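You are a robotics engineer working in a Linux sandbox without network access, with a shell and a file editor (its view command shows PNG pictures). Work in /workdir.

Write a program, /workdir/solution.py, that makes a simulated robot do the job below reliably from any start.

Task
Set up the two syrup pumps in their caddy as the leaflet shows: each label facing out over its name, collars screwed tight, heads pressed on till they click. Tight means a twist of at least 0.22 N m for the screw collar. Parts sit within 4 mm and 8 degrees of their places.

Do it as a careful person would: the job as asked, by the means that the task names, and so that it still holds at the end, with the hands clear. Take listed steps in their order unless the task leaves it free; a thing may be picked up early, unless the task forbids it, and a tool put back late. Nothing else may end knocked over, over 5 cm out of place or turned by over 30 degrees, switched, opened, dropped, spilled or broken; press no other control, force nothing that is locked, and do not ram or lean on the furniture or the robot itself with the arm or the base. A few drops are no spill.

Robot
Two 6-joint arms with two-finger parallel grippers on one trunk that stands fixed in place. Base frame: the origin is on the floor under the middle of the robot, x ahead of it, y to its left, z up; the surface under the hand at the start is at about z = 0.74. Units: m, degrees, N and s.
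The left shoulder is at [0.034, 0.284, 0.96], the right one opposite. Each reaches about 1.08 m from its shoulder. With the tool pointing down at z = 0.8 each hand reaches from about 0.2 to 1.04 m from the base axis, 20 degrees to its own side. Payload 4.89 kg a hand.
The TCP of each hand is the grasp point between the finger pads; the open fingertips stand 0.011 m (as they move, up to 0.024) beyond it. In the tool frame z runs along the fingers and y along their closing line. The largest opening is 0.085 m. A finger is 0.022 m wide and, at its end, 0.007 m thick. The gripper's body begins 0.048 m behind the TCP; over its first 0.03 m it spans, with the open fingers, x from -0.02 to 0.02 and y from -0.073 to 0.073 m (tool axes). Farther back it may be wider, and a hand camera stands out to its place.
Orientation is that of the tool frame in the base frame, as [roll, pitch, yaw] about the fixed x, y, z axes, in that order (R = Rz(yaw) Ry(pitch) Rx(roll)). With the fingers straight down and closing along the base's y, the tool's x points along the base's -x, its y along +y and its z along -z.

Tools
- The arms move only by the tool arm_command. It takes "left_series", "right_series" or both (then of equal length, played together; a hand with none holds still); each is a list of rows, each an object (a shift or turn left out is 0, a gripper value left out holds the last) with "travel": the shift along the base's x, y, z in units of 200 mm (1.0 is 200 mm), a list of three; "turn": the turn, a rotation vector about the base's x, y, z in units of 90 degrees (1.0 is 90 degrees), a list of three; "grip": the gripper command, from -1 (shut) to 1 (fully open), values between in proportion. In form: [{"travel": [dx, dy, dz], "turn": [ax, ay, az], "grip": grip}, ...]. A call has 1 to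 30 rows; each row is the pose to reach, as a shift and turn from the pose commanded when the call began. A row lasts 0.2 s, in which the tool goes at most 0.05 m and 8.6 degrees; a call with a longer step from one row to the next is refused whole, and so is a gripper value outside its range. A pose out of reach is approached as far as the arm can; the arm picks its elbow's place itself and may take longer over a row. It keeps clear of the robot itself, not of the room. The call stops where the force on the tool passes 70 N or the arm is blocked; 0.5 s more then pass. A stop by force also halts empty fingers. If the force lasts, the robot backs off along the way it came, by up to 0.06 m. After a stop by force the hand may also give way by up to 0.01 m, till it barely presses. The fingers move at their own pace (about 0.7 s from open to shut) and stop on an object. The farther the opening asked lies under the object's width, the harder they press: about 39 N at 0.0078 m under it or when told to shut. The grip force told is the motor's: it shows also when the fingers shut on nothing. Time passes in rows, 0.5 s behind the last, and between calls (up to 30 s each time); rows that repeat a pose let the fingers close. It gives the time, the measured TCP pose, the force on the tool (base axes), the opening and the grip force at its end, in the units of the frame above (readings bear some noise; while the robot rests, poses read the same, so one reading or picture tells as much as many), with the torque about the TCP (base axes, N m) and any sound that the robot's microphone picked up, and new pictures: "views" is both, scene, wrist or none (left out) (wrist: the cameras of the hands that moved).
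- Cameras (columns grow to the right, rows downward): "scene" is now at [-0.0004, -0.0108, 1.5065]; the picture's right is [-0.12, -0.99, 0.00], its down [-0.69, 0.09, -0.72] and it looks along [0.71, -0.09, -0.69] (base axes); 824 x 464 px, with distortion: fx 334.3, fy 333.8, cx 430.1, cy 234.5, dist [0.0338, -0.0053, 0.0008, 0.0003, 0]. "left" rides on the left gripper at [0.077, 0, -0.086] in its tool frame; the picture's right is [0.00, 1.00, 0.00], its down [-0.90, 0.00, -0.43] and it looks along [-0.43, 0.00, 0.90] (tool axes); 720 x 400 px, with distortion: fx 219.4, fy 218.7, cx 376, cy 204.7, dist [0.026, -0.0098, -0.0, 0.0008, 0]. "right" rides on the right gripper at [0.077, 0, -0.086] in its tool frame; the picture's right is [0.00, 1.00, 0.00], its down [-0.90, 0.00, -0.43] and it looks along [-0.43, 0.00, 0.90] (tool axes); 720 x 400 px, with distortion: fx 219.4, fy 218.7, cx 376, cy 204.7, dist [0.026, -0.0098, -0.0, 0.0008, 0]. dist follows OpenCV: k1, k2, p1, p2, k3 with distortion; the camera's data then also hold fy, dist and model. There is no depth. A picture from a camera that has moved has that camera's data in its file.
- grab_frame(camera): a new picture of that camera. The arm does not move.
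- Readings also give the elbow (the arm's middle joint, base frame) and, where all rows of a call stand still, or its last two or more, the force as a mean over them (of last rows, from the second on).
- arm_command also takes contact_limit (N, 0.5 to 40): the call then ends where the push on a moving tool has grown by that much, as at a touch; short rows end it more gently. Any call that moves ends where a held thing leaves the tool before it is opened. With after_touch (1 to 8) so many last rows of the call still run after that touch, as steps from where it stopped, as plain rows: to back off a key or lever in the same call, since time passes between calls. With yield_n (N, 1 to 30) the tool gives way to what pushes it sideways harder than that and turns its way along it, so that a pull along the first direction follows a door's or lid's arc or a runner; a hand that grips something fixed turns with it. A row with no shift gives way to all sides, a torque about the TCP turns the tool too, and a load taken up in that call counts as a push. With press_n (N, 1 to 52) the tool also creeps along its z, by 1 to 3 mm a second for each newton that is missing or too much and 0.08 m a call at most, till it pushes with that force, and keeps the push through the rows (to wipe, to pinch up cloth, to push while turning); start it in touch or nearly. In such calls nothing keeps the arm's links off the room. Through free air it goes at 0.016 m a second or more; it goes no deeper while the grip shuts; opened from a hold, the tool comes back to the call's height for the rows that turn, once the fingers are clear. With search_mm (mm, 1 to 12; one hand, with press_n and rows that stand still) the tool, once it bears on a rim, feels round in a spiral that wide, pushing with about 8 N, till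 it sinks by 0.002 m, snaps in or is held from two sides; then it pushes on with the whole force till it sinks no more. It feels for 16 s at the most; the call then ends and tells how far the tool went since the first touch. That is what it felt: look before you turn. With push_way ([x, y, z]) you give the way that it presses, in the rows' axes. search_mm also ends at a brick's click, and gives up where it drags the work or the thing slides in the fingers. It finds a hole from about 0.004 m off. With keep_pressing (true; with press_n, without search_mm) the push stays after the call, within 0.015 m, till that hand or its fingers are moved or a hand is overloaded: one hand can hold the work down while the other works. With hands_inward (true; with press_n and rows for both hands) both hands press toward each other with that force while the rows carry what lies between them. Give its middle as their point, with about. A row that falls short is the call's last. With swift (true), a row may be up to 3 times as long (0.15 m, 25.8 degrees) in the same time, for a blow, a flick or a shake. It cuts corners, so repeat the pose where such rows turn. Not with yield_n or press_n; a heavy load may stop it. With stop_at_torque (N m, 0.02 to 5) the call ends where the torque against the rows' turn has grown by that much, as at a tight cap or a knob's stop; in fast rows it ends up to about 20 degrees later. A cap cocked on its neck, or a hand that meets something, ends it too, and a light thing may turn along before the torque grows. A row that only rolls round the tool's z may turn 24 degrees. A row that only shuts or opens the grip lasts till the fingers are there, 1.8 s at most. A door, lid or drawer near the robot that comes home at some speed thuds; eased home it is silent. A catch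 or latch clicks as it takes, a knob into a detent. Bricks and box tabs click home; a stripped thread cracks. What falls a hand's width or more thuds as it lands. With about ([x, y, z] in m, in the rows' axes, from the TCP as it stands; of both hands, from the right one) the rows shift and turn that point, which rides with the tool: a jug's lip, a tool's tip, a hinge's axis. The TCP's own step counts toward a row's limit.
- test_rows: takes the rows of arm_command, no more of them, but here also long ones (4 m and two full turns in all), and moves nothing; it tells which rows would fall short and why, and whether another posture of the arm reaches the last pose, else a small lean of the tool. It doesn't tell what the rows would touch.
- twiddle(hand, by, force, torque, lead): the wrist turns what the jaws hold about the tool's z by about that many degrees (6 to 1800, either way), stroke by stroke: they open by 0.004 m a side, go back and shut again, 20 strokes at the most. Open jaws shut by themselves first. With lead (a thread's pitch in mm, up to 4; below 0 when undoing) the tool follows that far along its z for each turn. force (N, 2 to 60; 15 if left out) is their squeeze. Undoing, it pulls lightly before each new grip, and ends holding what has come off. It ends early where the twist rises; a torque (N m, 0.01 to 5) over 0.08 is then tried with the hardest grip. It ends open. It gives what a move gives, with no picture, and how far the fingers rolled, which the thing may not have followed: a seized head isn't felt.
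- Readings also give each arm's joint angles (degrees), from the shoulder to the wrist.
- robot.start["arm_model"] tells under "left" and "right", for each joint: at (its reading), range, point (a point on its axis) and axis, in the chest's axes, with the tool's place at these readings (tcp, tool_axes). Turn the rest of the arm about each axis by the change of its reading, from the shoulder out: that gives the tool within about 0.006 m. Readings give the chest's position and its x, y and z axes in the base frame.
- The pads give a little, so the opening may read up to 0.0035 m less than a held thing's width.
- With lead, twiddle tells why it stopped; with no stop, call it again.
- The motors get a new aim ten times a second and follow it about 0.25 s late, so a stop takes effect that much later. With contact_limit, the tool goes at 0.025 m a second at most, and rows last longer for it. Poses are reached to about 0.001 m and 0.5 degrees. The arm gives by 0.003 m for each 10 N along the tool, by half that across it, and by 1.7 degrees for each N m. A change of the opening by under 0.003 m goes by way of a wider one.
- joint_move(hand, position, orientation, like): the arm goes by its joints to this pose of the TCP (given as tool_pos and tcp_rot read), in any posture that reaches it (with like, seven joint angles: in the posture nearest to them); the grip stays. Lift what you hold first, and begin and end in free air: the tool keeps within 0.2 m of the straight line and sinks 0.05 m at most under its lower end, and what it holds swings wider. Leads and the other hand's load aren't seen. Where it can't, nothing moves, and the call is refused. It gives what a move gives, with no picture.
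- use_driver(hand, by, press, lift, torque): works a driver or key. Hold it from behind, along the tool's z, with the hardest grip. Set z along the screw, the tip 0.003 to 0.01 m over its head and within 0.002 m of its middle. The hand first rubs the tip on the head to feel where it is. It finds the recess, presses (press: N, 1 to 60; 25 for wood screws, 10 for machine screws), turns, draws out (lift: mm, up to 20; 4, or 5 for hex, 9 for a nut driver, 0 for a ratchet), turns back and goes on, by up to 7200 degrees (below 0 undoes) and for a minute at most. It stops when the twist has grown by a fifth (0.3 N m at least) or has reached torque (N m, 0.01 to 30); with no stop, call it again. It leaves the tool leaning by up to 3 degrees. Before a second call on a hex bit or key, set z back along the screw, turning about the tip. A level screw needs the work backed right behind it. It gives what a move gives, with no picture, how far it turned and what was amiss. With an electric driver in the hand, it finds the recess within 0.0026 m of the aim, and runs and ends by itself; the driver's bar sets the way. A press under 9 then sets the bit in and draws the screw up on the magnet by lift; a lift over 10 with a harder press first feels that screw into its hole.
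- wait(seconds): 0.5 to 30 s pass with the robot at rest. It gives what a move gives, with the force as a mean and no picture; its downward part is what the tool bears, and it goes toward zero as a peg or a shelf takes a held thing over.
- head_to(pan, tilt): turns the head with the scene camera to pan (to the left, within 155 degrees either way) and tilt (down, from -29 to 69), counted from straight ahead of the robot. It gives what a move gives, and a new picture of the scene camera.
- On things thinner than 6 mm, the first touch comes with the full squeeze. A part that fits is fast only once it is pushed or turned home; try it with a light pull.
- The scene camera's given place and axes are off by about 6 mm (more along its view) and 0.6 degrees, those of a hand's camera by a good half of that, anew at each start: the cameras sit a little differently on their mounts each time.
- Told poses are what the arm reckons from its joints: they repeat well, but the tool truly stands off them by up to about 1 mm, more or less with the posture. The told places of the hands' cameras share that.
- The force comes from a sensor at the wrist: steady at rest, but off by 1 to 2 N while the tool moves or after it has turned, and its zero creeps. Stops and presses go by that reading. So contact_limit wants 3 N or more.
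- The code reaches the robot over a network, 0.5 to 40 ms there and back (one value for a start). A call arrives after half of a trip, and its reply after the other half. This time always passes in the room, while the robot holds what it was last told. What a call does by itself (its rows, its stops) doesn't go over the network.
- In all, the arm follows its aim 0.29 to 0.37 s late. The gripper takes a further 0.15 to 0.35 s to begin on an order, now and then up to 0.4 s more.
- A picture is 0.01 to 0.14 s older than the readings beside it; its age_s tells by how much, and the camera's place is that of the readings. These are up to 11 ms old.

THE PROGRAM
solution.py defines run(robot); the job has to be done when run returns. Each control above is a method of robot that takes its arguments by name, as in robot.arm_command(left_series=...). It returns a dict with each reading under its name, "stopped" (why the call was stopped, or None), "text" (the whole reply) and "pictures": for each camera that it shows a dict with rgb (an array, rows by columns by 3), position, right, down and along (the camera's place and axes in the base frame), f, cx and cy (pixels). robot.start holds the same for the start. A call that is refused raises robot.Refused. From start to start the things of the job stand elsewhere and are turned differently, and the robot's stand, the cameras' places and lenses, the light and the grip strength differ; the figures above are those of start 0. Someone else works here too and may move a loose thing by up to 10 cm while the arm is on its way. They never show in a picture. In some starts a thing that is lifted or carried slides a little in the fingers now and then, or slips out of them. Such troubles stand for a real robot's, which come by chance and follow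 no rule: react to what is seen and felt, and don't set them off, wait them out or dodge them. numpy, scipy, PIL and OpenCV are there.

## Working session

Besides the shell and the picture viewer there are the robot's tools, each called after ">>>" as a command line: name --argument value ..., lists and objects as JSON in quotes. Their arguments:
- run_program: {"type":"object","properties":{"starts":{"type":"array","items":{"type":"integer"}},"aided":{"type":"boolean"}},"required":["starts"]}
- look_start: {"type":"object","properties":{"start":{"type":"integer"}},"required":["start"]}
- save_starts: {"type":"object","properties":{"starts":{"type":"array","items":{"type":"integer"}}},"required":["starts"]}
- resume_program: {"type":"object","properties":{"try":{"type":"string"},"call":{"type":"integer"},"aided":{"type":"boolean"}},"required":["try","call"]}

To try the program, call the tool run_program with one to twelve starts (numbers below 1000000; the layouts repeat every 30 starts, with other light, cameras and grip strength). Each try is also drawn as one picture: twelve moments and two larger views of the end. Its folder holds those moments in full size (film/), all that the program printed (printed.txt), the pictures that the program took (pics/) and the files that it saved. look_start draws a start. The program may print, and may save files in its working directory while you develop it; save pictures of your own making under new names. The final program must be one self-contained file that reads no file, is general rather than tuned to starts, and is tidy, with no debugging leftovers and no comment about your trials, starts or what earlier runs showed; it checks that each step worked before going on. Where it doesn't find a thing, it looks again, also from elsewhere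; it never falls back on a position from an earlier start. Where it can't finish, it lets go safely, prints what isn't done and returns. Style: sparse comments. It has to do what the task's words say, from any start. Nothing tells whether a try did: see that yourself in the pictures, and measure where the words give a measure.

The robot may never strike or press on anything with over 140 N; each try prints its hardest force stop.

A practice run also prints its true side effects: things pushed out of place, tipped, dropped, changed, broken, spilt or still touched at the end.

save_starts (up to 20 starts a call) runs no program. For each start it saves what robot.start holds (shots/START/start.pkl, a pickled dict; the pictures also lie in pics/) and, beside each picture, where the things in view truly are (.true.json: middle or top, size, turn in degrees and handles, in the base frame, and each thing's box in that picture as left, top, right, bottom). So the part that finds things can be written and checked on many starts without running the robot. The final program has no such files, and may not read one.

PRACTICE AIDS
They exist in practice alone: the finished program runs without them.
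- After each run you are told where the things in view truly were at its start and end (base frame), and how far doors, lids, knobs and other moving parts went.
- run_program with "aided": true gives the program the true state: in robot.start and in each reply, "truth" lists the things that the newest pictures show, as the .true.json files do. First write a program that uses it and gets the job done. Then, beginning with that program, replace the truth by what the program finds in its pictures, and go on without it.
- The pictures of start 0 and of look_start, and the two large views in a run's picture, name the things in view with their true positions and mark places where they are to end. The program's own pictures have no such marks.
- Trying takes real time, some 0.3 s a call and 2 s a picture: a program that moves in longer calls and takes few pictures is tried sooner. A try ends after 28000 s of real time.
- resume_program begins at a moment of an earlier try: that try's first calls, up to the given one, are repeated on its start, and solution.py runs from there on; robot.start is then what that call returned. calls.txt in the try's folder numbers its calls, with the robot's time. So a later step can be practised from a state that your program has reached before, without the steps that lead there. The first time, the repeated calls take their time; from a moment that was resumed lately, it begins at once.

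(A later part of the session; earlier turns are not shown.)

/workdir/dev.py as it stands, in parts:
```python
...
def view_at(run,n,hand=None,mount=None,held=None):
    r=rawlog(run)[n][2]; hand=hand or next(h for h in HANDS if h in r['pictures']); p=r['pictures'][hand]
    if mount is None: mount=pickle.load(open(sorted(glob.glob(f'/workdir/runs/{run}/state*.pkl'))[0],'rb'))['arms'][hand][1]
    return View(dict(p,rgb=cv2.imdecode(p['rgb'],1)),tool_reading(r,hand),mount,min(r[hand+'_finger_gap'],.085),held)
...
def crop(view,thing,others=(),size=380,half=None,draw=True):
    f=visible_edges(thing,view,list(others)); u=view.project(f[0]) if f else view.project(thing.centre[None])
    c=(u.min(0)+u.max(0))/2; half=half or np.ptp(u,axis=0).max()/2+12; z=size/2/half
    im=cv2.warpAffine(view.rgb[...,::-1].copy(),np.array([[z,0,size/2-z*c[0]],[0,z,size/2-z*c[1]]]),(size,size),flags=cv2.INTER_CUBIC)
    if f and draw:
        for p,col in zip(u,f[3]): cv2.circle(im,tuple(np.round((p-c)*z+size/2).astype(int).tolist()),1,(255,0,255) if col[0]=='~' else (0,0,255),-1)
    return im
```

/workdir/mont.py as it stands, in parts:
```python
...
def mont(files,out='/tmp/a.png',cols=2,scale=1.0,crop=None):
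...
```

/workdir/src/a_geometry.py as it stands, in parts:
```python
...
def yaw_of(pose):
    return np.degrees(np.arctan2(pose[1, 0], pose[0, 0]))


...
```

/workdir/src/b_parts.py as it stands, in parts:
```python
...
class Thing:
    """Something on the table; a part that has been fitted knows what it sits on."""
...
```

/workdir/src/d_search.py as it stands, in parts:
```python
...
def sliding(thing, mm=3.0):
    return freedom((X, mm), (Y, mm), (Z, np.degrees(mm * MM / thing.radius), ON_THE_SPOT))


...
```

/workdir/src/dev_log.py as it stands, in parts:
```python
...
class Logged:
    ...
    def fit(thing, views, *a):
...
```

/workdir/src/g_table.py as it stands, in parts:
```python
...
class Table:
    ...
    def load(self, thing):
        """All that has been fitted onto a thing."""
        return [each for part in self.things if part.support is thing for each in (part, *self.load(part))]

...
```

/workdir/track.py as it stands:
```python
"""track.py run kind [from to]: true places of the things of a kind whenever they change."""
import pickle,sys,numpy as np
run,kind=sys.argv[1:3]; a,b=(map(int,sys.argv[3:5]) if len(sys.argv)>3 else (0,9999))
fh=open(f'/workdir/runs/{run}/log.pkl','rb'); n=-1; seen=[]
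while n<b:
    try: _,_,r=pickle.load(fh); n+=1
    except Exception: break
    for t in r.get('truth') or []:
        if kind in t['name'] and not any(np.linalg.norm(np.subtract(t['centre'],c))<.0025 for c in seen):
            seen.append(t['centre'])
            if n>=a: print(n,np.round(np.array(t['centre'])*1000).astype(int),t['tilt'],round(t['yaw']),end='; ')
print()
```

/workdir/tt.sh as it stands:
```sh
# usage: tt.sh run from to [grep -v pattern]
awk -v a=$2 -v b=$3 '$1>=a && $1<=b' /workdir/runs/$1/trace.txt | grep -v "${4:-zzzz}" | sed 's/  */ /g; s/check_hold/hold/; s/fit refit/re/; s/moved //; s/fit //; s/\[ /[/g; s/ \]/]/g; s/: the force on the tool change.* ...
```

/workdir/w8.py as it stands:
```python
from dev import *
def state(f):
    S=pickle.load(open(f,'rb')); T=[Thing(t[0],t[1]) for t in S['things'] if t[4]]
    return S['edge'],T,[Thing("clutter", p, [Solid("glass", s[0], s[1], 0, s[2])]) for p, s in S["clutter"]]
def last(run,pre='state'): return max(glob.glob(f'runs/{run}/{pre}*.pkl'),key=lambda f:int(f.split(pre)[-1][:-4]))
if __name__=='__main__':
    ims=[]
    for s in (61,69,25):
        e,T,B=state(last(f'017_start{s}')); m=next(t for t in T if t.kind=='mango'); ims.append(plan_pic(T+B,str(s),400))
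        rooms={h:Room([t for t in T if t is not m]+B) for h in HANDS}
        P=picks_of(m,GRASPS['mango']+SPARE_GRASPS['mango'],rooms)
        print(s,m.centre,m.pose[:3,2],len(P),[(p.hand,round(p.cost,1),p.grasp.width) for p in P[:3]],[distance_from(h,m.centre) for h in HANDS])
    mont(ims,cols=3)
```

>>> run_program --starts '[31,32,33,34,35,39]' --aided true

```text
start 31: the program ran to its end; ended at 920 s after 408 calls; force stops 0; side effects: none; picture: runs/018_start31/film.png
truly, at the start (base frame, m): syrup caddy middle [0.806, 0.049, 0.762], turned 13.0 degrees; drip catcher middle [0.84, -0.112, 0.748], turned -177.0 degrees; lime syrup bottle middle [0.864, -0.196, 0.806], turned 173.0 degrees; pump barrel middle [0.614, 0.238, 0.753], turned -94.0 degrees; pump plunger middle [0.726, 0.212, 0.792], turned -83.0 degrees; mango syrup bottle middle [0.592, -0.162, 0.806], turned -149.0 degrees; pump barrel middle [0.583, -0.023, 0.75], turned 79.0 degrees; pump plunger middle [0.664, 0.205, 0.792], turned -83.0 degrees; screw collar middle [0.651, -0.003, 0.756], turned 103.0 degrees; pump head middle [0.641, -0.269, 0.752], turned 18.0 degrees; screw collar middle [0.754, -0.242, 0.756], turned 22.0 degrees; pump head middle [0.876, -0.31, 0.752], turned -137.0 degrees; drying stand middle [0.756, 0.216, 0.803], turned -83.0 degrees; coffee press middle [0.605, -0.475, 0.757], turned -90.0 degrees; blue brewing cup middle [0.72, -0.475, 0.77], turned -90.0 degrees; red tape gun middle [0.724, 0.419, 0.769], turned 10.0 degrees
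truly, at the end (base frame, m): syrup caddy middle [0.806, 0.049, 0.762], turned 13.0 degrees; drip catcher middle [0.813, 0.02, 0.756], turned -166.0 degrees; lime syrup bottle middle [0.75, 0.069, 0.814], turned 14.0 degrees; pump barrel middle [0.75, 0.069, 0.829], turned -153.0 degrees; pump plunger middle [0.707, 0.172, 0.751], turned 173.0 degrees; mango syrup bottle middle [0.848, 0.09, 0.814], turned 14.0 degrees; pump barrel middle [0.849, 0.09, 0.829], turned 88.0 degrees; pump plunger middle [0.751, 0.07, 0.886], turned -85.0 degrees; screw collar middle [0.651, -0.003, 0.756], turned 103.0 degrees; pump head middle [0.641, -0.269, 0.752], turned 18.0 degrees; screw collar middle [0.754, -0.242, 0.756], turned 22.0 degrees; pump head middle [0.876, -0.31, 0.752], turned -137.0 degrees; red filter lid middle [0.61, -0.57, 0.753], turned -90.0 degrees; brown carton back bottom flap middle [0.606, 0.65, 0.751], turned to 0.0 degrees (shut 90.0, open 0.0); brown carton right bottom flap middle [0.61, 0.62, 0.744], turned to -0.0 degrees (shut 90.0, open 0.0); coffee press middle [0.605, -0.475, 0.757], turned -90.0 degrees
truly, parts that move: brown carton back bottom flap turns from 90 (shut) to 0 (open) degrees: 0 at the start, 0 to 0 on the way, 0 at the end; brown carton right bottom flap turns from 90 (shut) to 0 (open) degrees: -0 at the start, -0 to -0 on the way, -0 at the end; brown carton back top flap turns from 90 (shut) to 0 (open) degrees: 0 at the start, 0 to 0 on the way, 0 at the end; brown carton right top flap turns from 90 (shut) to 0 (open) degrees: -0 at the start, -0 to -0 on the way, -0 at the end; brown carton right wall turns from 90 (shut) to 0 (open) degrees: 2 at the start, 2 to 2 on the way, 2 at the end
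the catcher does not go in
the plunger slipped out of the fingers
no hand can bring the plunger to its place
no hand can bring the plunger to its place
no hand can bring the plunger to its place
no hand can bring the plunger to its place
no hand can bring the plunger to its place
no hand can bring the plunger to its place
no hand can bring the plunger to its place
no hand can bring the plunger to its place
no hand can bring the plunger to its place
no hand can bring the plunger to its place
no hand can bring the plunger to its place
no hand can bring the plunger to its place
no hand can bring the plunger to its place
no hand can bring the plunger to its place
not done: plunger on mango
not done: collar on lime
not done: collar on mango
not done: head on lime
not done: head on mango

start 32: the program ran to its end; ended at 2183 s after 862 calls; force stops 0; side effects: sp collar1 on the floor; picture: runs/018_start32/film.png
truly, at the start (base frame, m): syrup caddy middle [0.837, -0.023, 0.762], turned 38.0 degrees; drip catcher middle [0.623, -0.038, 0.748], turned -83.0 degrees; lime syrup bottle middle [0.85, -0.23, 0.806], turned -11.0 degrees; pump barrel middle [0.61, 0.096, 0.761], turned 171.0 degrees; pump plunger middle [0.71, 0.189, 0.792], turned -86.0 degrees; mango syrup bottle middle [0.84, -0.375, 0.806], turned -175.0 degrees; pump barrel middle [0.537, 0.127, 0.75], turned -15.0 degrees; pump plunger middle [0.648, 0.185, 0.792], turned -86.0 degrees; screw collar middle [0.681, -0.18, 0.756], turned 120.0 degrees; pump head middle [0.943, -0.297, 0.752], turned -179.0 degrees; screw collar middle [0.647, -0.316, 0.756], turned -78.0 degrees; pump head middle [0.572, -0.302, 0.752], turned 145.0 degrees; coffee press middle [0.605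, -0.525, 0.757], turned -90.0 degrees; blue brewing cup middle [0.72, -0.525, 0.77], turned -90.0 degrees; drying stand middle [0.741, 0.192, 0.803], turned -86.0 degrees; coffee glass middle [0.84, -0.525, 0.783], turned -90.0 degrees
truly, at the end (base frame, m): syrup caddy middle [0.837, -0.023, 0.762], turned 38.0 degrees; drip catcher middle [0.856, -0.045, 0.756], turned -142.0 degrees; lime syrup bottle middle [0.778, -0.029, 0.814], turned 32.0 degrees; pump barrel middle [0.858, 0.033, 0.829], turned -172.0 degrees; pump plunger middle [0.859, 0.033, 0.886], turned 130.0 degrees; mango syrup bottle middle [0.857, 0.033, 0.814], turned 38.0 degrees; pump barrel middle [0.778, -0.029, 0.829], turned 14.0 degrees; pump plunger middle [0.778, -0.029, 0.886], turned -83.0 degrees; screw collar middle [0.778, -0.029, 0.883], turned 100.0 degrees; pump head middle [0.943, -0.297, 0.752], turned -179.0 degrees; screw collar middle [0.835, -0.298, 0.016], turned 10.0 degrees; pump head middle [0.572, -0.302, 0.752], turned 145.0 degrees; brown carton back bottom flap middle [0.606, 0.6, 0.751], turned to 0.0 degrees (shut 90.0, open 0.0); coffee press middle [0.605, -0.525, 0.757], turned -90.0 degrees; brown carton right bottom flap middle [0.61, 0.57, 0.744], turned to -0.0 degrees (shut 90.0, open 0.0); red filter lid middle [0.61, -0.62, 0.753], turned -90.0 degrees
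truly, parts that move: brown carton back bottom flap turns from 90 (shut) to 0 (open) degrees: 0 at the start, 0 to 0 on the way, 0 at the end; brown carton right bottom flap turns from 90 (shut) to 0 (open) degrees: -0 at the start, -0 to -0 on the way, -0 at the end; brown carton front bottom flap turns from 90 (shut) to 0 (open) degrees: 0 at the start, 0 to 0 on the way, 0 at the end; brown carton back top flap turns from 90 (shut) to 0 (open) degrees: 0 at the start, 0 to 0 on the way, 0 at the end; brown carton right top flap turns from 90 (shut) to 0 (open) degrees: -0 at the start, -0 to -0 on the way, -0 at the end; brown carton right wall turns from 90 (shut) to 0 (open) degrees: 2 at the start, 2 to 2 on the way, 2 at the end; brown carton front top flap turns from 90 (shut) to 0 (open) degrees: 0 at the start, 0 to 0 on the way, 0 at the end; brown carton left top flap turns from 90 (shut) to 0 (open) degrees: 0 at the start, 0 to 0 on the way, 0 at the end
the fingers missed the barrel
the fingers missed the barrel
the plunger slipped out of the fingers
the collar slipped out of the fingers
the collar is nowhere to be seen
the collar is nowhere to be seen
the collar is nowhere to be seen
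the collar is nowhere to be seen
the collar is nowhere to be seen
the collar is nowhere to be seen
the collar is nowhere to be seen
the collar is nowhere to be seen
the collar is nowhere to be seen
the collar is nowhere to be seen
the collar is nowhere to be seen
the collar is nowhere to be seen
the collar is nowhere to be seen
the collar is nowhere to be seen
not done: collar on mango
not done: head on lime
not done: head on mango

start 33: the program ran to its end; ended at 1207 s after 604 calls; force stops 0; side effects: none; picture: runs/018_start33/film.png
truly, at the start (base frame, m): syrup caddy middle [0.859, 0.039, 0.762], turned 151.0 degrees; drip catcher middle [0.652, 0.123, 0.748], turned -41.0 degrees; lime syrup bottle middle [0.813, -0.128, 0.806], turned -100.0 degrees; pump barrel middle [0.925, 0.299, 0.753], turned 136.0 degrees; pump plunger middle [0.847, 0.257, 0.792], turned -98.0 degrees; mango syrup bottle middle [0.697, -0.221, 0.806], turned -62.0 degrees; pump barrel middle [0.852, 0.299, 0.753], turned 139.0 degrees; pump plunger middle [0.785, 0.265, 0.792], turned -98.0 degrees; screw collar middle [0.588, -0.248, 0.756], turned -72.0 degrees; pump head middle [0.744, -0.315, 0.752], turned 86.0 degrees; screw collar middle [0.903, -0.246, 0.756], turned 100.0 degrees; pump head middle [0.826, -0.284, 0.752], turned 7.0 degrees; coffee press middle [0.655, -0.425, 0.757], turned -90.0 degrees; red tape gun middle [0.774, 0.469, 0.769], turned 10.0 degrees; drying stand middle [0.878, 0.253, 0.803], turned -98.0 degrees; blue brewing cup middle [0.77, -0.425, 0.77], turned -90.0 degrees
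truly, at the end (base frame, m): syrup caddy middle [0.846, 0.044, 0.762], turned 127.0 degrees; drip catcher middle [0.87, 0.062, 0.756], turned -53.0 degrees; lime syrup bottle middle [0.852, -0.014, 0.814], turned 122.0 degrees; pump barrel middle [0.852, -0.014, 0.829], turned 122.0 degrees; pump plunger middle [0.851, -0.015, 0.886], turned -97.0 degrees; mango syrup bottle middle [0.79, 0.065, 0.814], turned 127.0 degrees; pump barrel middle [0.79, 0.065, 0.829], turned 127.0 degrees; pump plunger middle [0.79, 0.065, 0.886], turned -99.0 degrees; screw collar middle [0.824, -0.165, 0.756], turned 129.0 degrees; pump head middle [0.744, -0.315, 0.752], turned 86.0 degrees; screw collar middle [0.852, -0.014, 0.883], turned 77.0 degrees; pump head middle [0.822, -0.2, 0.751], turned -176.0 degrees; red filter lid middle [0.66, -0.52, 0.753], turned -90.0 degrees; gold filter saucer middle [0.675, -0.629, 0.751], turned -82.0 degrees; brown carton right bottom flap middle [0.66, 0.67, 0.744], turned to -0.0 degrees (shut 90.0, open 0.0); brown carton back bottom flap middle [0.656, 0.7, 0.751], turned to 0.0 degrees (shut 90.0, open 0.0)
truly, parts that move: brown carton right bottom flap turns from 90 (shut) to 0 (open) degrees: -0 at the start, -0 to -0 on the way, -0 at the end; brown carton back bottom flap turns from 90 (shut) to 0 (open) degrees: 0 at the start, 0 to 0 on the way, 0 at the end; brown carton right wall turns from 90 (shut) to 0 (open) degrees: 2 at the start, 2 to 2 on the way, 2 at the end; brown carton right top flap turns from 90 (shut) to 0 (open) degrees: -0 at the start, -0 to -0 on the way, -0 at the end; brown carton back top flap turns from 90 (shut) to 0 (open) degrees: 0 at the start, 0 to 0 on the way, 0 at the end
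the plunger slipped out of the fingers
the collar slipped out of the fingers
the collar does not come tight
the head slipped out of the fingers
no hand can bring the collar to its place
no hand can bring the collar to its place
no hand can bring the collar to its place
no hand can bring the collar to its place
no hand can bring the collar to its place
no hand can bring the collar to its place
no hand can bring the collar to its place
no hand can bring the collar to its place
no hand can bring the collar to its place
no hand can bring the collar to its place
no hand can bring the collar to its place
no hand can bring the collar to its place
no hand can bring the collar to its place
not done: collar on mango
not done: head on lime
not done: head on mango

start 34: the program ran to its end; ended at 1553 s after 583 calls; force stops 0; side effects: none; picture: runs/018_start34/film.png
truly, at the start (base frame, m): syrup caddy middle [0.881, 0.033, 0.762], turned 86.0 degrees; drip catcher middle [0.652, 0.019, 0.748], turned 84.0 degrees; lime syrup bottle middle [0.642, -0.256, 0.806], turned 97.0 degrees; pump barrel middle [0.936, 0.293, 0.75], turned -123.0 degrees; pump plunger middle [0.725, 0.293, 0.792], turned -91.0 degrees; mango syrup bottle middle [0.865, -0.201, 0.806], turned -118.0 degrees; pump barrel middle [0.636, 0.221, 0.75], turned -61.0 degrees; pump plunger middle [0.663, 0.294, 0.792], turned -91.0 degrees; screw collar middle [0.723, -0.234, 0.756], turned 85.0 degrees; pump head middle [0.752, -0.156, 0.752], turned -114.0 degrees; screw collar middle [0.974, -0.28, 0.756], turned -128.0 degrees; pump head middle [0.647, -0.16, 0.752], turned 121.0 degrees; drying stand middle [0.756, 0.292, 0.803], turned -91.0 degrees; red tape gun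 middle [0.774, 0.469, 0.769], turned 10.0 degrees; coffee press middle [0.655, -0.425, 0.757], turned -90.0 degrees; blue brewing cup middle [0.77, -0.425, 0.77], turned -90.0 degrees
truly, at the end (base frame, m): syrup caddy middle [0.849, 0.059, 0.762], turned 86.0 degrees; drip catcher middle [0.879, 0.058, 0.756], turned 87.0 degrees; lime syrup bottle middle [0.815, 0.012, 0.814], turned 81.0 degrees; pump barrel middle [0.821, 0.112, 0.829], turned 41.0 degrees; pump plunger middle [0.821, 0.112, 0.886], turned -109.0 degrees; mango syrup bottle middle [0.822, 0.111, 0.814], turned 81.0 degrees; pump barrel middle [0.815, 0.012, 0.829], turned -22.0 degrees; pump plunger middle [0.816, 0.012, 0.886], turned -72.0 degrees; screw collar middle [0.815, 0.011, 0.883], turned 13.0 degrees; pump head middle [0.752, -0.157, 0.752], turned -114.0 degrees; screw collar middle [0.822, 0.111, 0.883], turned -147.0 degrees; pump head middle [0.782, -0.141, 0.752], turned 84.0 degrees; red filter lid middle [0.66, -0.52, 0.753], turned -90.0 degrees; gold filter saucer middle [0.675, -0.629, 0.751], turned -82.0 degrees; brown carton right bottom flap middle [0.66, 0.67, 0.744], turned to -0.0 degrees (shut 90.0, open 0.0); brown carton back bottom flap middle [0.656, 0.7, 0.751], turned to 0.0 degrees (shut 90.0, open 0.0)
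truly, parts that move: brown carton right bottom flap turns from 90 (shut) to 0 (open) degrees: -0 at the start, -0 to -0 on the way, -0 at the end; brown carton back bottom flap turns from 90 (shut) to 0 (open) degrees: 0 at the start, 0 to 0 on the way, 0 at the end; brown carton right top flap turns from 90 (shut) to 0 (open) degrees: -0 at the start, -0 to -0 on the way, -0 at the end; brown carton right wall turns from 90 (shut) to 0 (open) degrees: 2 at the start, 2 to 2 on the way, 2 at the end; brown carton back top flap turns from 90 (shut) to 0 (open) degrees: 0 at the start, 0 to 0 on the way, 0 at the end
the plunger slipped out of the fingers
the collar slipped out of the fingers
the head slipped out of the fingers
no hand can bring the head to its place
no hand can bring the head to its place
no hand can bring the head to its place
no hand can bring the head to its place
no hand can bring the head to its place
no hand can bring the head to its place
no hand can bring the head to its place
no hand can bring the head to its place
no hand can bring the head to its place
no hand can bring the head to its place
no hand can bring the head to its place
no hand can bring the head to its place
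not done: head on lime
not done: head on mango

start 35: the program ran to its end; ended at 801 s after 332 calls; force stops 0; side effects: none; picture: runs/018_start35/film.png
truly, at the start (base frame, m): syrup caddy middle [0.793, -0.057, 0.762], turned -19.0 degrees; drip catcher middle [0.592, -0.118, 0.748], turned -93.0 degrees; lime syrup bottle middle [0.786, -0.258, 0.806], turned -81.0 degrees; pump barrel middle [0.842, 0.172, 0.753], turned -61.0 degrees; pump plunger middle [0.773, 0.125, 0.792], turned -102.0 degrees; mango syrup bottle middle [0.768, -0.385, 0.806], turned -177.0 degrees; pump barrel middle [0.661, 0.166, 0.75], turned 174.0 degrees; pump plunger middle [0.712, 0.138, 0.792], turned -102.0 degrees; screw collar middle [0.897, -0.364, 0.756], turned -126.0 degrees; pump head middle [0.585, -0.254, 0.752], turned 54.0 degrees; screw collar middle [0.669, -0.241, 0.756], turned -9.0 degrees; pump head middle [0.616, -0.381, 0.752], turned 33.0 degrees; red tape gun middle [0.724, 0.369, 0.769], turned 10.0 degrees; blue brewing cup middle [0.72, -0.525, 0.77], turned -90.0 degrees; drying stand middle [0.803, 0.119, 0.803], turned -102.0 degrees; coffee press middle [0.605, -0.525, 0.757], turned -90.0 degrees
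truly, at the end (base frame, m): syrup caddy middle [0.793, -0.057, 0.762], turned -19.0 degrees; drip catcher middle [0.783, -0.086, 0.756], turned -18.0 degrees; lime syrup bottle middle [0.757, -0.012, 0.814], turned -19.0 degrees; pump barrel middle [0.757, -0.012, 0.829], turned -24.0 degrees; pump plunger middle [0.779, 0.062, 0.749], turned 154.0 degrees; mango syrup bottle middle [0.851, -0.044, 0.814], turned -20.0 degrees; pump barrel middle [0.85, -0.044, 0.829], turned 131.0 degrees; pump plunger middle [0.757, -0.012, 0.886], turned -106.0 degrees; screw collar middle [0.897, -0.364, 0.756], turned -126.0 degrees; pump head middle [0.585, -0.254, 0.752], turned 54.0 degrees; screw collar middle [0.669, -0.241, 0.756], turned -9.0 degrees; pump head middle [0.616, -0.381, 0.752], turned 33.0 degrees; brown carton back bottom flap middle [0.606, 0.6, 0.751], turned to 0.0 degrees (shut 90.0, open 0.0); coffee press middle [0.605, -0.525, 0.757], turned -90.0 degrees; brown carton right bottom flap middle [0.61, 0.57, 0.744], turned to -0.0 degrees (shut 90.0, open 0.0); red filter lid middle [0.61, -0.62, 0.753], turned -90.0 degrees
truly, parts that move: brown carton back bottom flap turns from 90 (shut) to 0 (open) degrees: 0 at the start, 0 to 0 on the way, 0 at the end; brown carton right bottom flap turns from 90 (shut) to 0 (open) degrees: -0 at the start, -0 to -0 on the way, -0 at the end; brown carton front bottom flap turns from 90 (shut) to 0 (open) degrees: 0 at the start, 0 to 0 on the way, 0 at the end; brown carton right wall turns from 90 (shut) to 0 (open) degrees: 2 at the start, 2 to 2 on the way, 2 at the end; brown carton back top flap turns from 90 (shut) to 0 (open) degrees: 0 at the start, 0 to 0 on the way, 0 at the end; brown carton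 right top flap turns from 90 (shut) to 0 (open) degrees: -0 at the start, -0 to -0 on the way, -0 at the end; brown carton back wall turns from 90 (shut) to 0 (open) degrees: 178 at the start, 178 to 178 on the way, 178 at the end
the fingers missed the barrel
the fingers missed the barrel
the plunger slipped out of the fingers
no hand can bring the plunger to its place
no hand can bring the plunger to its place
no hand can bring the plunger to its place
no hand can bring the plunger to its place
no hand can bring the plunger to its place
no hand can bring the plunger to its place
no hand can bring the plunger to its place
no hand can bring the plunger to its place
no hand can bring the plunger to its place
no hand can bring the plunger to its place
no hand can bring the plunger to its place
no hand can bring the plunger to its place
no hand can bring the plunger to its place
no hand can bring the plunger to its place
not done: plunger on mango
not done: collar on lime
not done: collar on mango
not done: head on lime
not done: head on mango

start 39: the program ran to its end; ended at 1212 s after 421 calls; force stops 0; side effects: none; picture: runs/018_start39/film.png
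truly, at the start (base frame, m): syrup caddy middle [0.839, -0.03, 0.762], turned -90.0 degrees; drip catcher middle [0.669, 0.049, 0.748], turned -26.0 degrees; lime syrup bottle middle [0.927, -0.195, 0.806], turned 174.0 degrees; pump barrel middle [0.823, 0.259, 0.753], turned 155.0 degrees; pump plunger middle [0.764, 0.19, 0.792], turned -90.0 degrees; mango syrup bottle middle [0.801, -0.208, 0.806], turned 136.0 degrees; pump barrel middle [0.98, 0.114, 0.75], turned 45.0 degrees; pump plunger middle [0.702, 0.19, 0.792], turned -90.0 degrees; screw collar middle [0.949, 0.048, 0.756], turned 14.0 degrees; pump head middle [0.617, -0.39, 0.752], turned 16.0 degrees; screw collar middle [0.691, -0.094, 0.756], turned 130.0 degrees; pump head middle [0.692, -0.175, 0.752], turned 86.0 degrees; red tape gun middle [0.774, 0.419, 0.769], turned 10.0 degrees; drying stand middle [0.795, 0.19, 0.803], turned -90.0 degrees; brown carton right bottom flap middle [0.66, 0.62, 0.744], turned to -0.0 degrees (shut 90.0, open 0.0); brown carton right wall middle [0.75, 0.62, 0.744], turned to 2.0 degrees (shut 90.0, open 0.0)
truly, at the end (base frame, m): syrup caddy middle [0.839, -0.03, 0.762], turned -90.0 degrees; drip catcher middle [0.809, -0.03, 0.756], turned -90.0 degrees; lime syrup bottle middle [0.871, 0.02, 0.814], turned -90.0 degrees; pump barrel middle [0.872, -0.081, 0.829], turned 45.0 degrees; pump plunger middle [0.872, 0.02, 0.886], turned -64.0 degrees; mango syrup bottle middle [0.871, -0.08, 0.814], turned -90.0 degrees; pump barrel middle [0.872, 0.02, 0.829], turned -61.0 degrees; pump plunger middle [0.873, -0.081, 0.886], turned -92.0 degrees; screw collar middle [0.949, 0.048, 0.756], turned 14.0 degrees; pump head middle [0.617, -0.39,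 0.752], turned 16.0 degrees; screw collar middle [0.706, -0.113, 0.756], turned -88.0 degrees; pump head middle [0.668, -0.21, 0.752], turned 45.0 degrees; red filter lid middle [0.66, -0.57, 0.753], turned -90.0 degrees; brown carton back bottom flap middle [0.656, 0.65, 0.751], turned to 0.0 degrees (shut 90.0, open 0.0); brown carton right bottom flap middle [0.66, 0.62, 0.744], turned to -0.0 degrees (shut 90.0, open 0.0); coffee press middle [0.655, -0.475, 0.757], turned -90.0 degrees
truly, parts that move: brown carton right bottom flap turns from 90 (shut) to 0 (open) degrees: -0 at the start, -0 to -0 on the way, -0 at the end; brown carton right wall turns from 90 (shut) to 0 (open) degrees: 2 at the start, 2 to 2 on the way, 2 at the end; brown carton back bottom flap turns from 90 (shut) to 0 (open) degrees: 0 at the start, 0 to 0 on the way, 0 at the end; brown carton back top flap turns from 90 (shut) to 0 (open) degrees: 0 at the start, 0 to 0 on the way, 0 at the end; brown carton right top flap turns from 90 (shut) to 0 (open) degrees: -0 at the start, -0 to -0 on the way, -0 at the end
the barrel does not show where it should be
the plunger slipped out of the fingers
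the collar slipped out of the fingers
the head slipped out of the fingers
not done: collar on lime
not done: collar on mango
not done: head on lime
not done: head on mango
```

```bash
cd /workdir && f() { n=$(grep "TROUBLE.*$2" runs/018_start$1/trace.txt | head -1 | cut -d' ' -f1); echo "== $1"; bash tt.sh 018_start$1 $((n-$3)) $((n-$4)) 'look/\|ADVANCE\|/travel\|FIND' | sed 's/ T \[.*\] g/ g/' | cut -c1-135; }; f 32 missed 7 2; f 35 missed 7 2; f 39 "not show" 4 0;  n=$(grep "INSERT catcher" runs/018_start31/trace.txt | head -1 | cut -d' ' -f1); bash tt.sh 018_start31 $n $((n+8)) 'look/\|ADVANCE\|/travel\|insert/lower' | sed 's/ T \[.*\] g/ g/' | cut -c1-135; grep -h "hold catcher\|check_hold catcher" runs/018*/trace.txt | sed 's/  */ /g' | cut -d' ' -f10-24
```

```text
== 32
120 re barrel q 0.93 seen 50 [-0.5 0.5 0.] [-0. -0. -0.2] err [0. 0.5 0.2] yaw 0 tilt 84.7/84
122 re barrel q 0.90 seen 82 [0.1 -0.1 0.] [0. -0. 0.1] err [0.1 0.4 0.2] yaw 0 tilt 84.7/84
123 . grasp/move l 272.4 [753.1 90.5 811.] F [1.5 -3. -0.1] g 32.5 0.1 
124 . grasp/feel l 275.3 [753.6 90.5 770.7] F [0. 0.4 0.5] g 32.5 0.1 
125 . take/grip l 276.8 [753.7 90.5 770.9] F [-0.6 0.3 0.8] g 29.3 41.6 
== 35
90 re barrel q 0.71 seen 49 [0.3 0.1 0.] [0. -0. 0.] err [-0.1 -0.7 0.2] yaw 0 tilt 85.0/84
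92 re barrel q 0.68 seen 76 [-0.1 0.3 0.] [-0. 0. -0.] err [-0.3 -0.4 0.2] yaw 0 tilt 85.0/84
93 . grasp/move l 196.7 [665.2 208.4 811.1] F [-0.8 1.4 3.] g 32.9 0.1 
94 . grasp/feel l 199.6 [665.5 208.3 771.3] F [0. -0.3 0.3] g 32.9 0.0 
95 . take/grip l 201.1 [665.5 208.4 771.4] F [-0.7 0.5 0.6] g 29.1 31.3 
== 39
93 . put_down/move l 220.1 [695.2 56.6 785.7] F [0.1 -1.3 1.3] g 8.0 38.9 
94 . put_down/feel l 223.2 [695.2 56.9 768.2] F [0.1 0. 1.2] g 8.0 39.0 ) TOUCH
95 . let_go/grip l 224.7 [695.1 56.9 768.2] F [0. 0. -0.2] g 19.6 0.0 
96 . put_down/move l 226.1 [694.6 56.8 808.1] F [0.7 0.2 -1.] g 19.6 0.0 
97 look barrel q 0.24 seen 84 [2.2 -2.1 0.] [-0. 0. -0.7] err [-3.6 3.1 0.2] yaw 14 tilt 84.7/85
97 re barrel q 0.28 seen 84 [3.3 -3.2 0.] [-0. -0. 0.7] err [-2.5 2. 0.2] yaw 16 tilt 84.7/85
97 TROUBLE the barrel does not show where it should be
54 . pick/move r 120.0 [739.6 -118.8 812.3] F [-0.1 -0.4 -0.9] g 54.1 42.6 
54 INSERT catcher caddy t=120.0
56 hold catcher q 0.77 seen 73 [-0.1 -0.1 -0.8] [-0.1 0.7 0.1] err [-0.3 0.3 -0.5] yaw 180 tilt 0.7/0
56 re caddy q 0.58 seen 285 [0.9 -1.5 0.] [0. 0. 1.] err [0.6 -0.5 0.5] yaw 1 tilt 0.0/0
57 . lower/move r 124.3 [814.1 18.8 814.2] F [-0.2 -3.8 0.1] g 54.1 43.4 
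58 . lower/feel r 128.9 [814. 18.9 781.9] F [-0.1 0.4 1.3] g 54.1 43.0 d) TOUCH
60 . lower/feel r 131.5 [814.7 18.3 781.4] F [0.6 0.4 0.6] g 54.1 42.2 ) TOUCH
62 . lower/feel r 133.9 [812. 18.3 781.8] F [-0.1 0.5 1.] g 54.1 43.0 ) TOUCH
[ 0.2 -0.2 -0.6] [0.1 0.1 0.3] err [ 0.3 -0.8 -0.4] yaw -180 tilt
[-0.1 -0.1 -0.8] [-0.1 0.7 0.1] err [-0.3 0.3 -0.5] yaw 180 tilt 0.7/0
[ 0.4 0. -0.7] [-0.2 0.7 0.1] err [ 0.5 -0.4 -0.7] yaw 180 tilt
[ 0.4 -0.1 -0.6] [0. 0.7 0.1] err [ 0.2 -0.2 -0.6] yaw 180 tilt
[-0.1 -0.1 -0.6] [-0.1 0.7 0. ] err [ 0.1 -0.5 -0.5] yaw -180 tilt
[ 0.4 -0.3 -1.9] [ 0.4 -0.6 0.3] err [ 0.2 -0.4 -1.3] yaw -180
[-0.5 0.4 -0.6] [ 0.4 0.3 -0.1] err [-1.1 -0.5 -0.2] yaw -180 tilt 0.5/0
[-0. -0.5 0.3] [ 0.1 -0. 0.1] err [ 0.1 -0.5 0.8] yaw -0 tilt
[-0.8 0.2 -1.3] [0.2 0.5 0.1] err [-1.4 0.4 -1.2] yaw 180 tilt 0.7/0
[ 0.1 -0.2 -3.3] [-0.1 -0. -0.1] err [-0. 0.7 -0.6] yaw -180 tilt 0.2/0
```

```bash
cd /workdir && for d in runs/01[578]*; do awk '/INSERT catcher/{f=1} /GRASP lime/{f=0} f&&/refit caddy/{gsub(/[\[\]]/," "); printf "%s,%s,%s ", $10,$11,$15} f&&/lower\/feel/{n++} END{printf "(%d); ", n}' $d/trace.txt; done; echo; bash tt.sh 018_start31 30 170 '^[0-9]* *\. \|ADVANCE' | grep -n "caddy q\|hold\|TROUBLE\|GRASP\|PUT" | cut -c1-130 | head -14; python track.py 018_start31 caddy; n=$(grep "TROUBLE.*tight" runs/018_start33/trace.txt | head -1 | cut -d' ' -f1); bash tt.sh 018_start33 $((n-130)) $n 'regrip\|look/\|ADVANCE\|/travel' | sed 's/: the torque.*/ STOP/; s/settle.screw/s/' | cut -c1-125 > /tmp/o; grep -B5 -A12 SCREW /tmp/o; wc -l /tmp/o
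```

```text
0.2,0.4,0.1 (1); (0); -0.2,-0.1,0.2 (1); (0); 0.2,0.2,-0.1 (1); 0.9,-0.6,-0.5 (1); (0); -0.2,0.3,0.3 (1); 0.1,-0.1,0. (1); -0.2,0.2,0. (2); -0.3,0.7,-0.2 (1); -0.7,-0.3,-0.2 (1); 0.1,0.4,-0. (10); 0.2,0.8,0. (1); -0.5,-0.2,0.2 (1); 0.1,0.3,0.1 (1); -0.4,0.4,0.2 (1); -0.5,-0.2,-0.2 (1); -0.,0.4,0. 0.1,0.,-0. -0.2,0.4,-0.2 (27); 0.4,0.4,-0.2 (1); 0.9,-1.5,1. -0.1,0.1,-0. 1.,-1.3,0.9 (32); 0.6,-0.2,0.1 (1); 0.1,0.3,-0.1 (1); -0.7,0.6,0.1 (1); 0.4,0.3,0.6 (3); -0.,0.5,0.1 (1); 
11:30 GRASP catcher@[840. -112. 748.] right 1.4 tilt 15 t=58.2
14:39 PUT_DOWN t=96.4
15:41 hold catcher q 0.61 seen 68 [0.2 -0.2 -0.6] [0.1 0.1 0.3] err [0.3 -0.8 -0.4] yaw -180 tilt 0.0/0
17:46 GRASP catcher@[740. -120. 748.] right 1.6 tilt 0 t=107.3
21:56 hold catcher q 0.77 seen 73 [-0.1 -0.1 -0.8] [-0.1 0.7 0.1] err [-0.3 0.3 -0.5] yaw 180 tilt 0.7/0
22:56 re caddy q 0.58 seen 285 [0.9 -1.5 0.] [0. 0. 1.] err [0.6 -0.5 0.5] yaw 1 tilt 0.0/0
23:85 hold catcher q 0.78 seen 72 [0.4 0. -0.7] [-0.2 0.7 0.1] err [0.5 -0.4 -0.7] yaw 180 tilt 0.1/1
24:85 re caddy q 0.58 seen 300 [-0.1 0.1 0.] [0. 0. -0.] err [0.5 -0.4 0.5] yaw 1 tilt 0.0/0
25:112 PUT_DOWN t=201.7
26:114 hold catcher q 0.83 seen 72 [0.4 -0.1 -0.6] [0. 0.7 0.1] err [0.2 -0.2 -0.6] yaw 180 tilt 0.3/0
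28:119 TROUBLE the catcher does not go in
35:137 GRASP catcher@[740. -90. 748.] right 1.5 tilt 0 t=262.6
39:147 hold catcher q 0.78 seen 72 [-0.1 -0.1 -0.6] [-0.1 0.7 0.] err [0.1 -0.5 -0.5] yaw -180 tilt 0.7/0
40:147 re caddy q 0.60 seen 282 [1. -1.3 0.] [0. 0. 0.9] err [0.7 -0.4 0.5] yaw 1 tilt 0.0/0
0 [806  49 762] 0 13; 
117 /tmp/o
```

```bash
cd /workdir && export OMP_NUM_THREADS=1 OPENBLAS_NUM_THREADS=1; n=$(grep "SCREW" runs/018_start33/trace.txt | head -1 | cut -d' ' -f1); bash tt.sh 018_start33 $((n-22)) $((n+36)) 'regrip\|look/\|ADVANCE\|/travel\|look_\|/move' | sed 's/: the torque.*/ STOP/; s/settle.screw/s/' | cut -c1-125; rm -f /tmp/a.png; cat > w10.py <<'E'
from w8 import *
run='018_start31'; e,T,B=state(f'runs/{run}/state54.pkl'); S=pickle.load(open(f'runs/{run}/state54.pkl','rb')); hold=S['arms']['right'][3]
c=next(t for t in T if t.kind=='caddy'); O=[t for t in T if t is not c]
v=view_at(run,56); v.held=[Thing('catcher',v.tool@hold)]
f,q,_=fit(c,[v],O,sliding(c)); print(yaw_of(c.pose),yaw_of(f.pose),q,fit(c,[v],O,sliding(c,.1),4)[1])
mont([crop(v,c,O,620),crop(v,f,O,620)],crop=(0,80,620,520))
E
python w10.py
```

```text
199 TROUBLE the collar slipped out of the fingers
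199 FIND collar@[804. -121. 889.] t=436.0
208 search collar [(1.03, [824.0, -165.0, 756.0], 180)]
208 truly [([824.0, -165.0, 756.0], 180, 129.0), ([903.0, -246.0, 756.0], 0, 100.0)] yaw 0 axis [0. 0. -1.]
208 GRASP collar@[903. -246. 756.] right 1.1 tilt 15 t=452.8
210 re collar q 0.63 seen 32 [0.1 -0.1 0.] [0. 0. -0.] err [0.4 -0. 0.5] yaw -99 tilt 0.0/0
212 re collar q 0.56 seen 44 [0.5 0.2 0.] [0. 0. -1.1] err [0.8 0.2 0.5] yaw -100 tilt 0.0/0
214 . grasp/feel r 465.2 [899.7 -247. 768.2] F [0.2 -0.3 0.] T [0.05, 0.04, 0.02] g 51.5 0.1 
215 . take/grip r 466.9 [899.6 -246.9 768.3] F [0.6 -0.1 0.] T [0.02, 0.08, 0.01] g 39.6 42.1 
216 INSERT collar lime t=468.4
218 hold collar q 0.75 seen 35 [-0.8 -0.1 0.9] [0. -0. 0.] err [0.6 -0.4 0.4] yaw -101 tilt 0.1/0
218 re barrel q 0.61 seen 40 [1.3 -0.1 0.] [0. 0. 0.] err [0.6 -0.5 0.] yaw -2 tilt 0.0/0
220 . lower/feel r 480.0 [849.3 -15.2 919.5] F [0.2 0.5 -0.3] T [-0.07, 0.04, -0.02] g 39.6 42.0 
221 . lower/feel r 482.5 [849. -14.9 904.3] F [-0.7 0.7 0.6] T [0.03, -0.08, 0.01] g 39.6 42.0 d) TOUCH
221 SCREW collar@[853. -14. 893.] t=482.5
224 . screw r 489.8 [850.2 -16.6 903.7] F [0.2 -3.1 -0.3] T [0.32, -0.07, 0.09] g 38.3 7.5 ) STOP
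227 . screw r 496.7 [850.4 -16.5 903.7] F [0.5 -3.2 -0.6] T [0.33, -0.09, 0.08] g 39.6 12.1 ) STOP
230 . screw r 503.1 [849.5 -16.5 903.3] F [-1. -3.6 -1.7] T [0.33, -0.2, 0.09] g 38.3 8.1 ) STOP
233 . screw r 509.8 [849.7 -16.5 902.6] F [-0.1 -2.3 -0.8] T [0.29, 0.05, 0.1] g 39.6 12.3 ) STOP
236 . screw r 516.2 [850.4 -16.8 902.4] F [-0.1 -3.2 -0.3] T [0.21, -0.03, 0.08] g 39.6 12.0 ) STOP
239 . screw r 522.8 [849.5 -16.3 901.6] F [-1.2 -3.1 -0.8] T [0.51, -0.18, 0.12] g 38.3 9.4 ) STOP
242 . screw r 528.7 [850.7 -17.3 901.3] F [0.3 -3.1 0.] T [0.25, 0.03, 0.09] g 39.3 10.9 ) STOP
245 . screw r 534.5 [850. -16.6 901.] F [-0.1 -3.6 -0.8] T [0.27, 0.01, 0.1] g 38.3 11.9 ) STOP
248 . screw r 541.1 [850.2 -16.9 901.1] F [-1. -2.7 -1.3] T [0.35, -0.08, 0.1] g 39.6 12.4 ) STOP
251 . screw r 548.1 [849.7 -16.5 900.2] F [-1.2 -3.3 -0.7] T [0.37, -0.17, 0.1] g 38.3 8.0 ) STOP
254 . screw r 554.0 [852.3 -17.3 900.4] F [-0.6 -0.1 -0.3] T [0.17, -0.1, 0.0] g 39.3 41.4 
255 . screw r 555.3 [852.3 -17.1 900.4] F [-0.4 0.7 0.] T [0.02, -0.09, 0.01] g 39.3 41.7 
256 . screw r 556.6 [852.1 -17.5 900.4] F [-0.3 0.1 -0.3] T [0.18, -0.07, 0.0] g 39.3 41.2 
257 . screw r 557.8 [852. -17.2 900.3] F [-0.5 -0.1 -0.3] T [0.09, -0.1, 0.0] g 39.3 41.2 
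12.65164820311916 12.896845278561713 0.5709887049517647 0.5667011442602007
```

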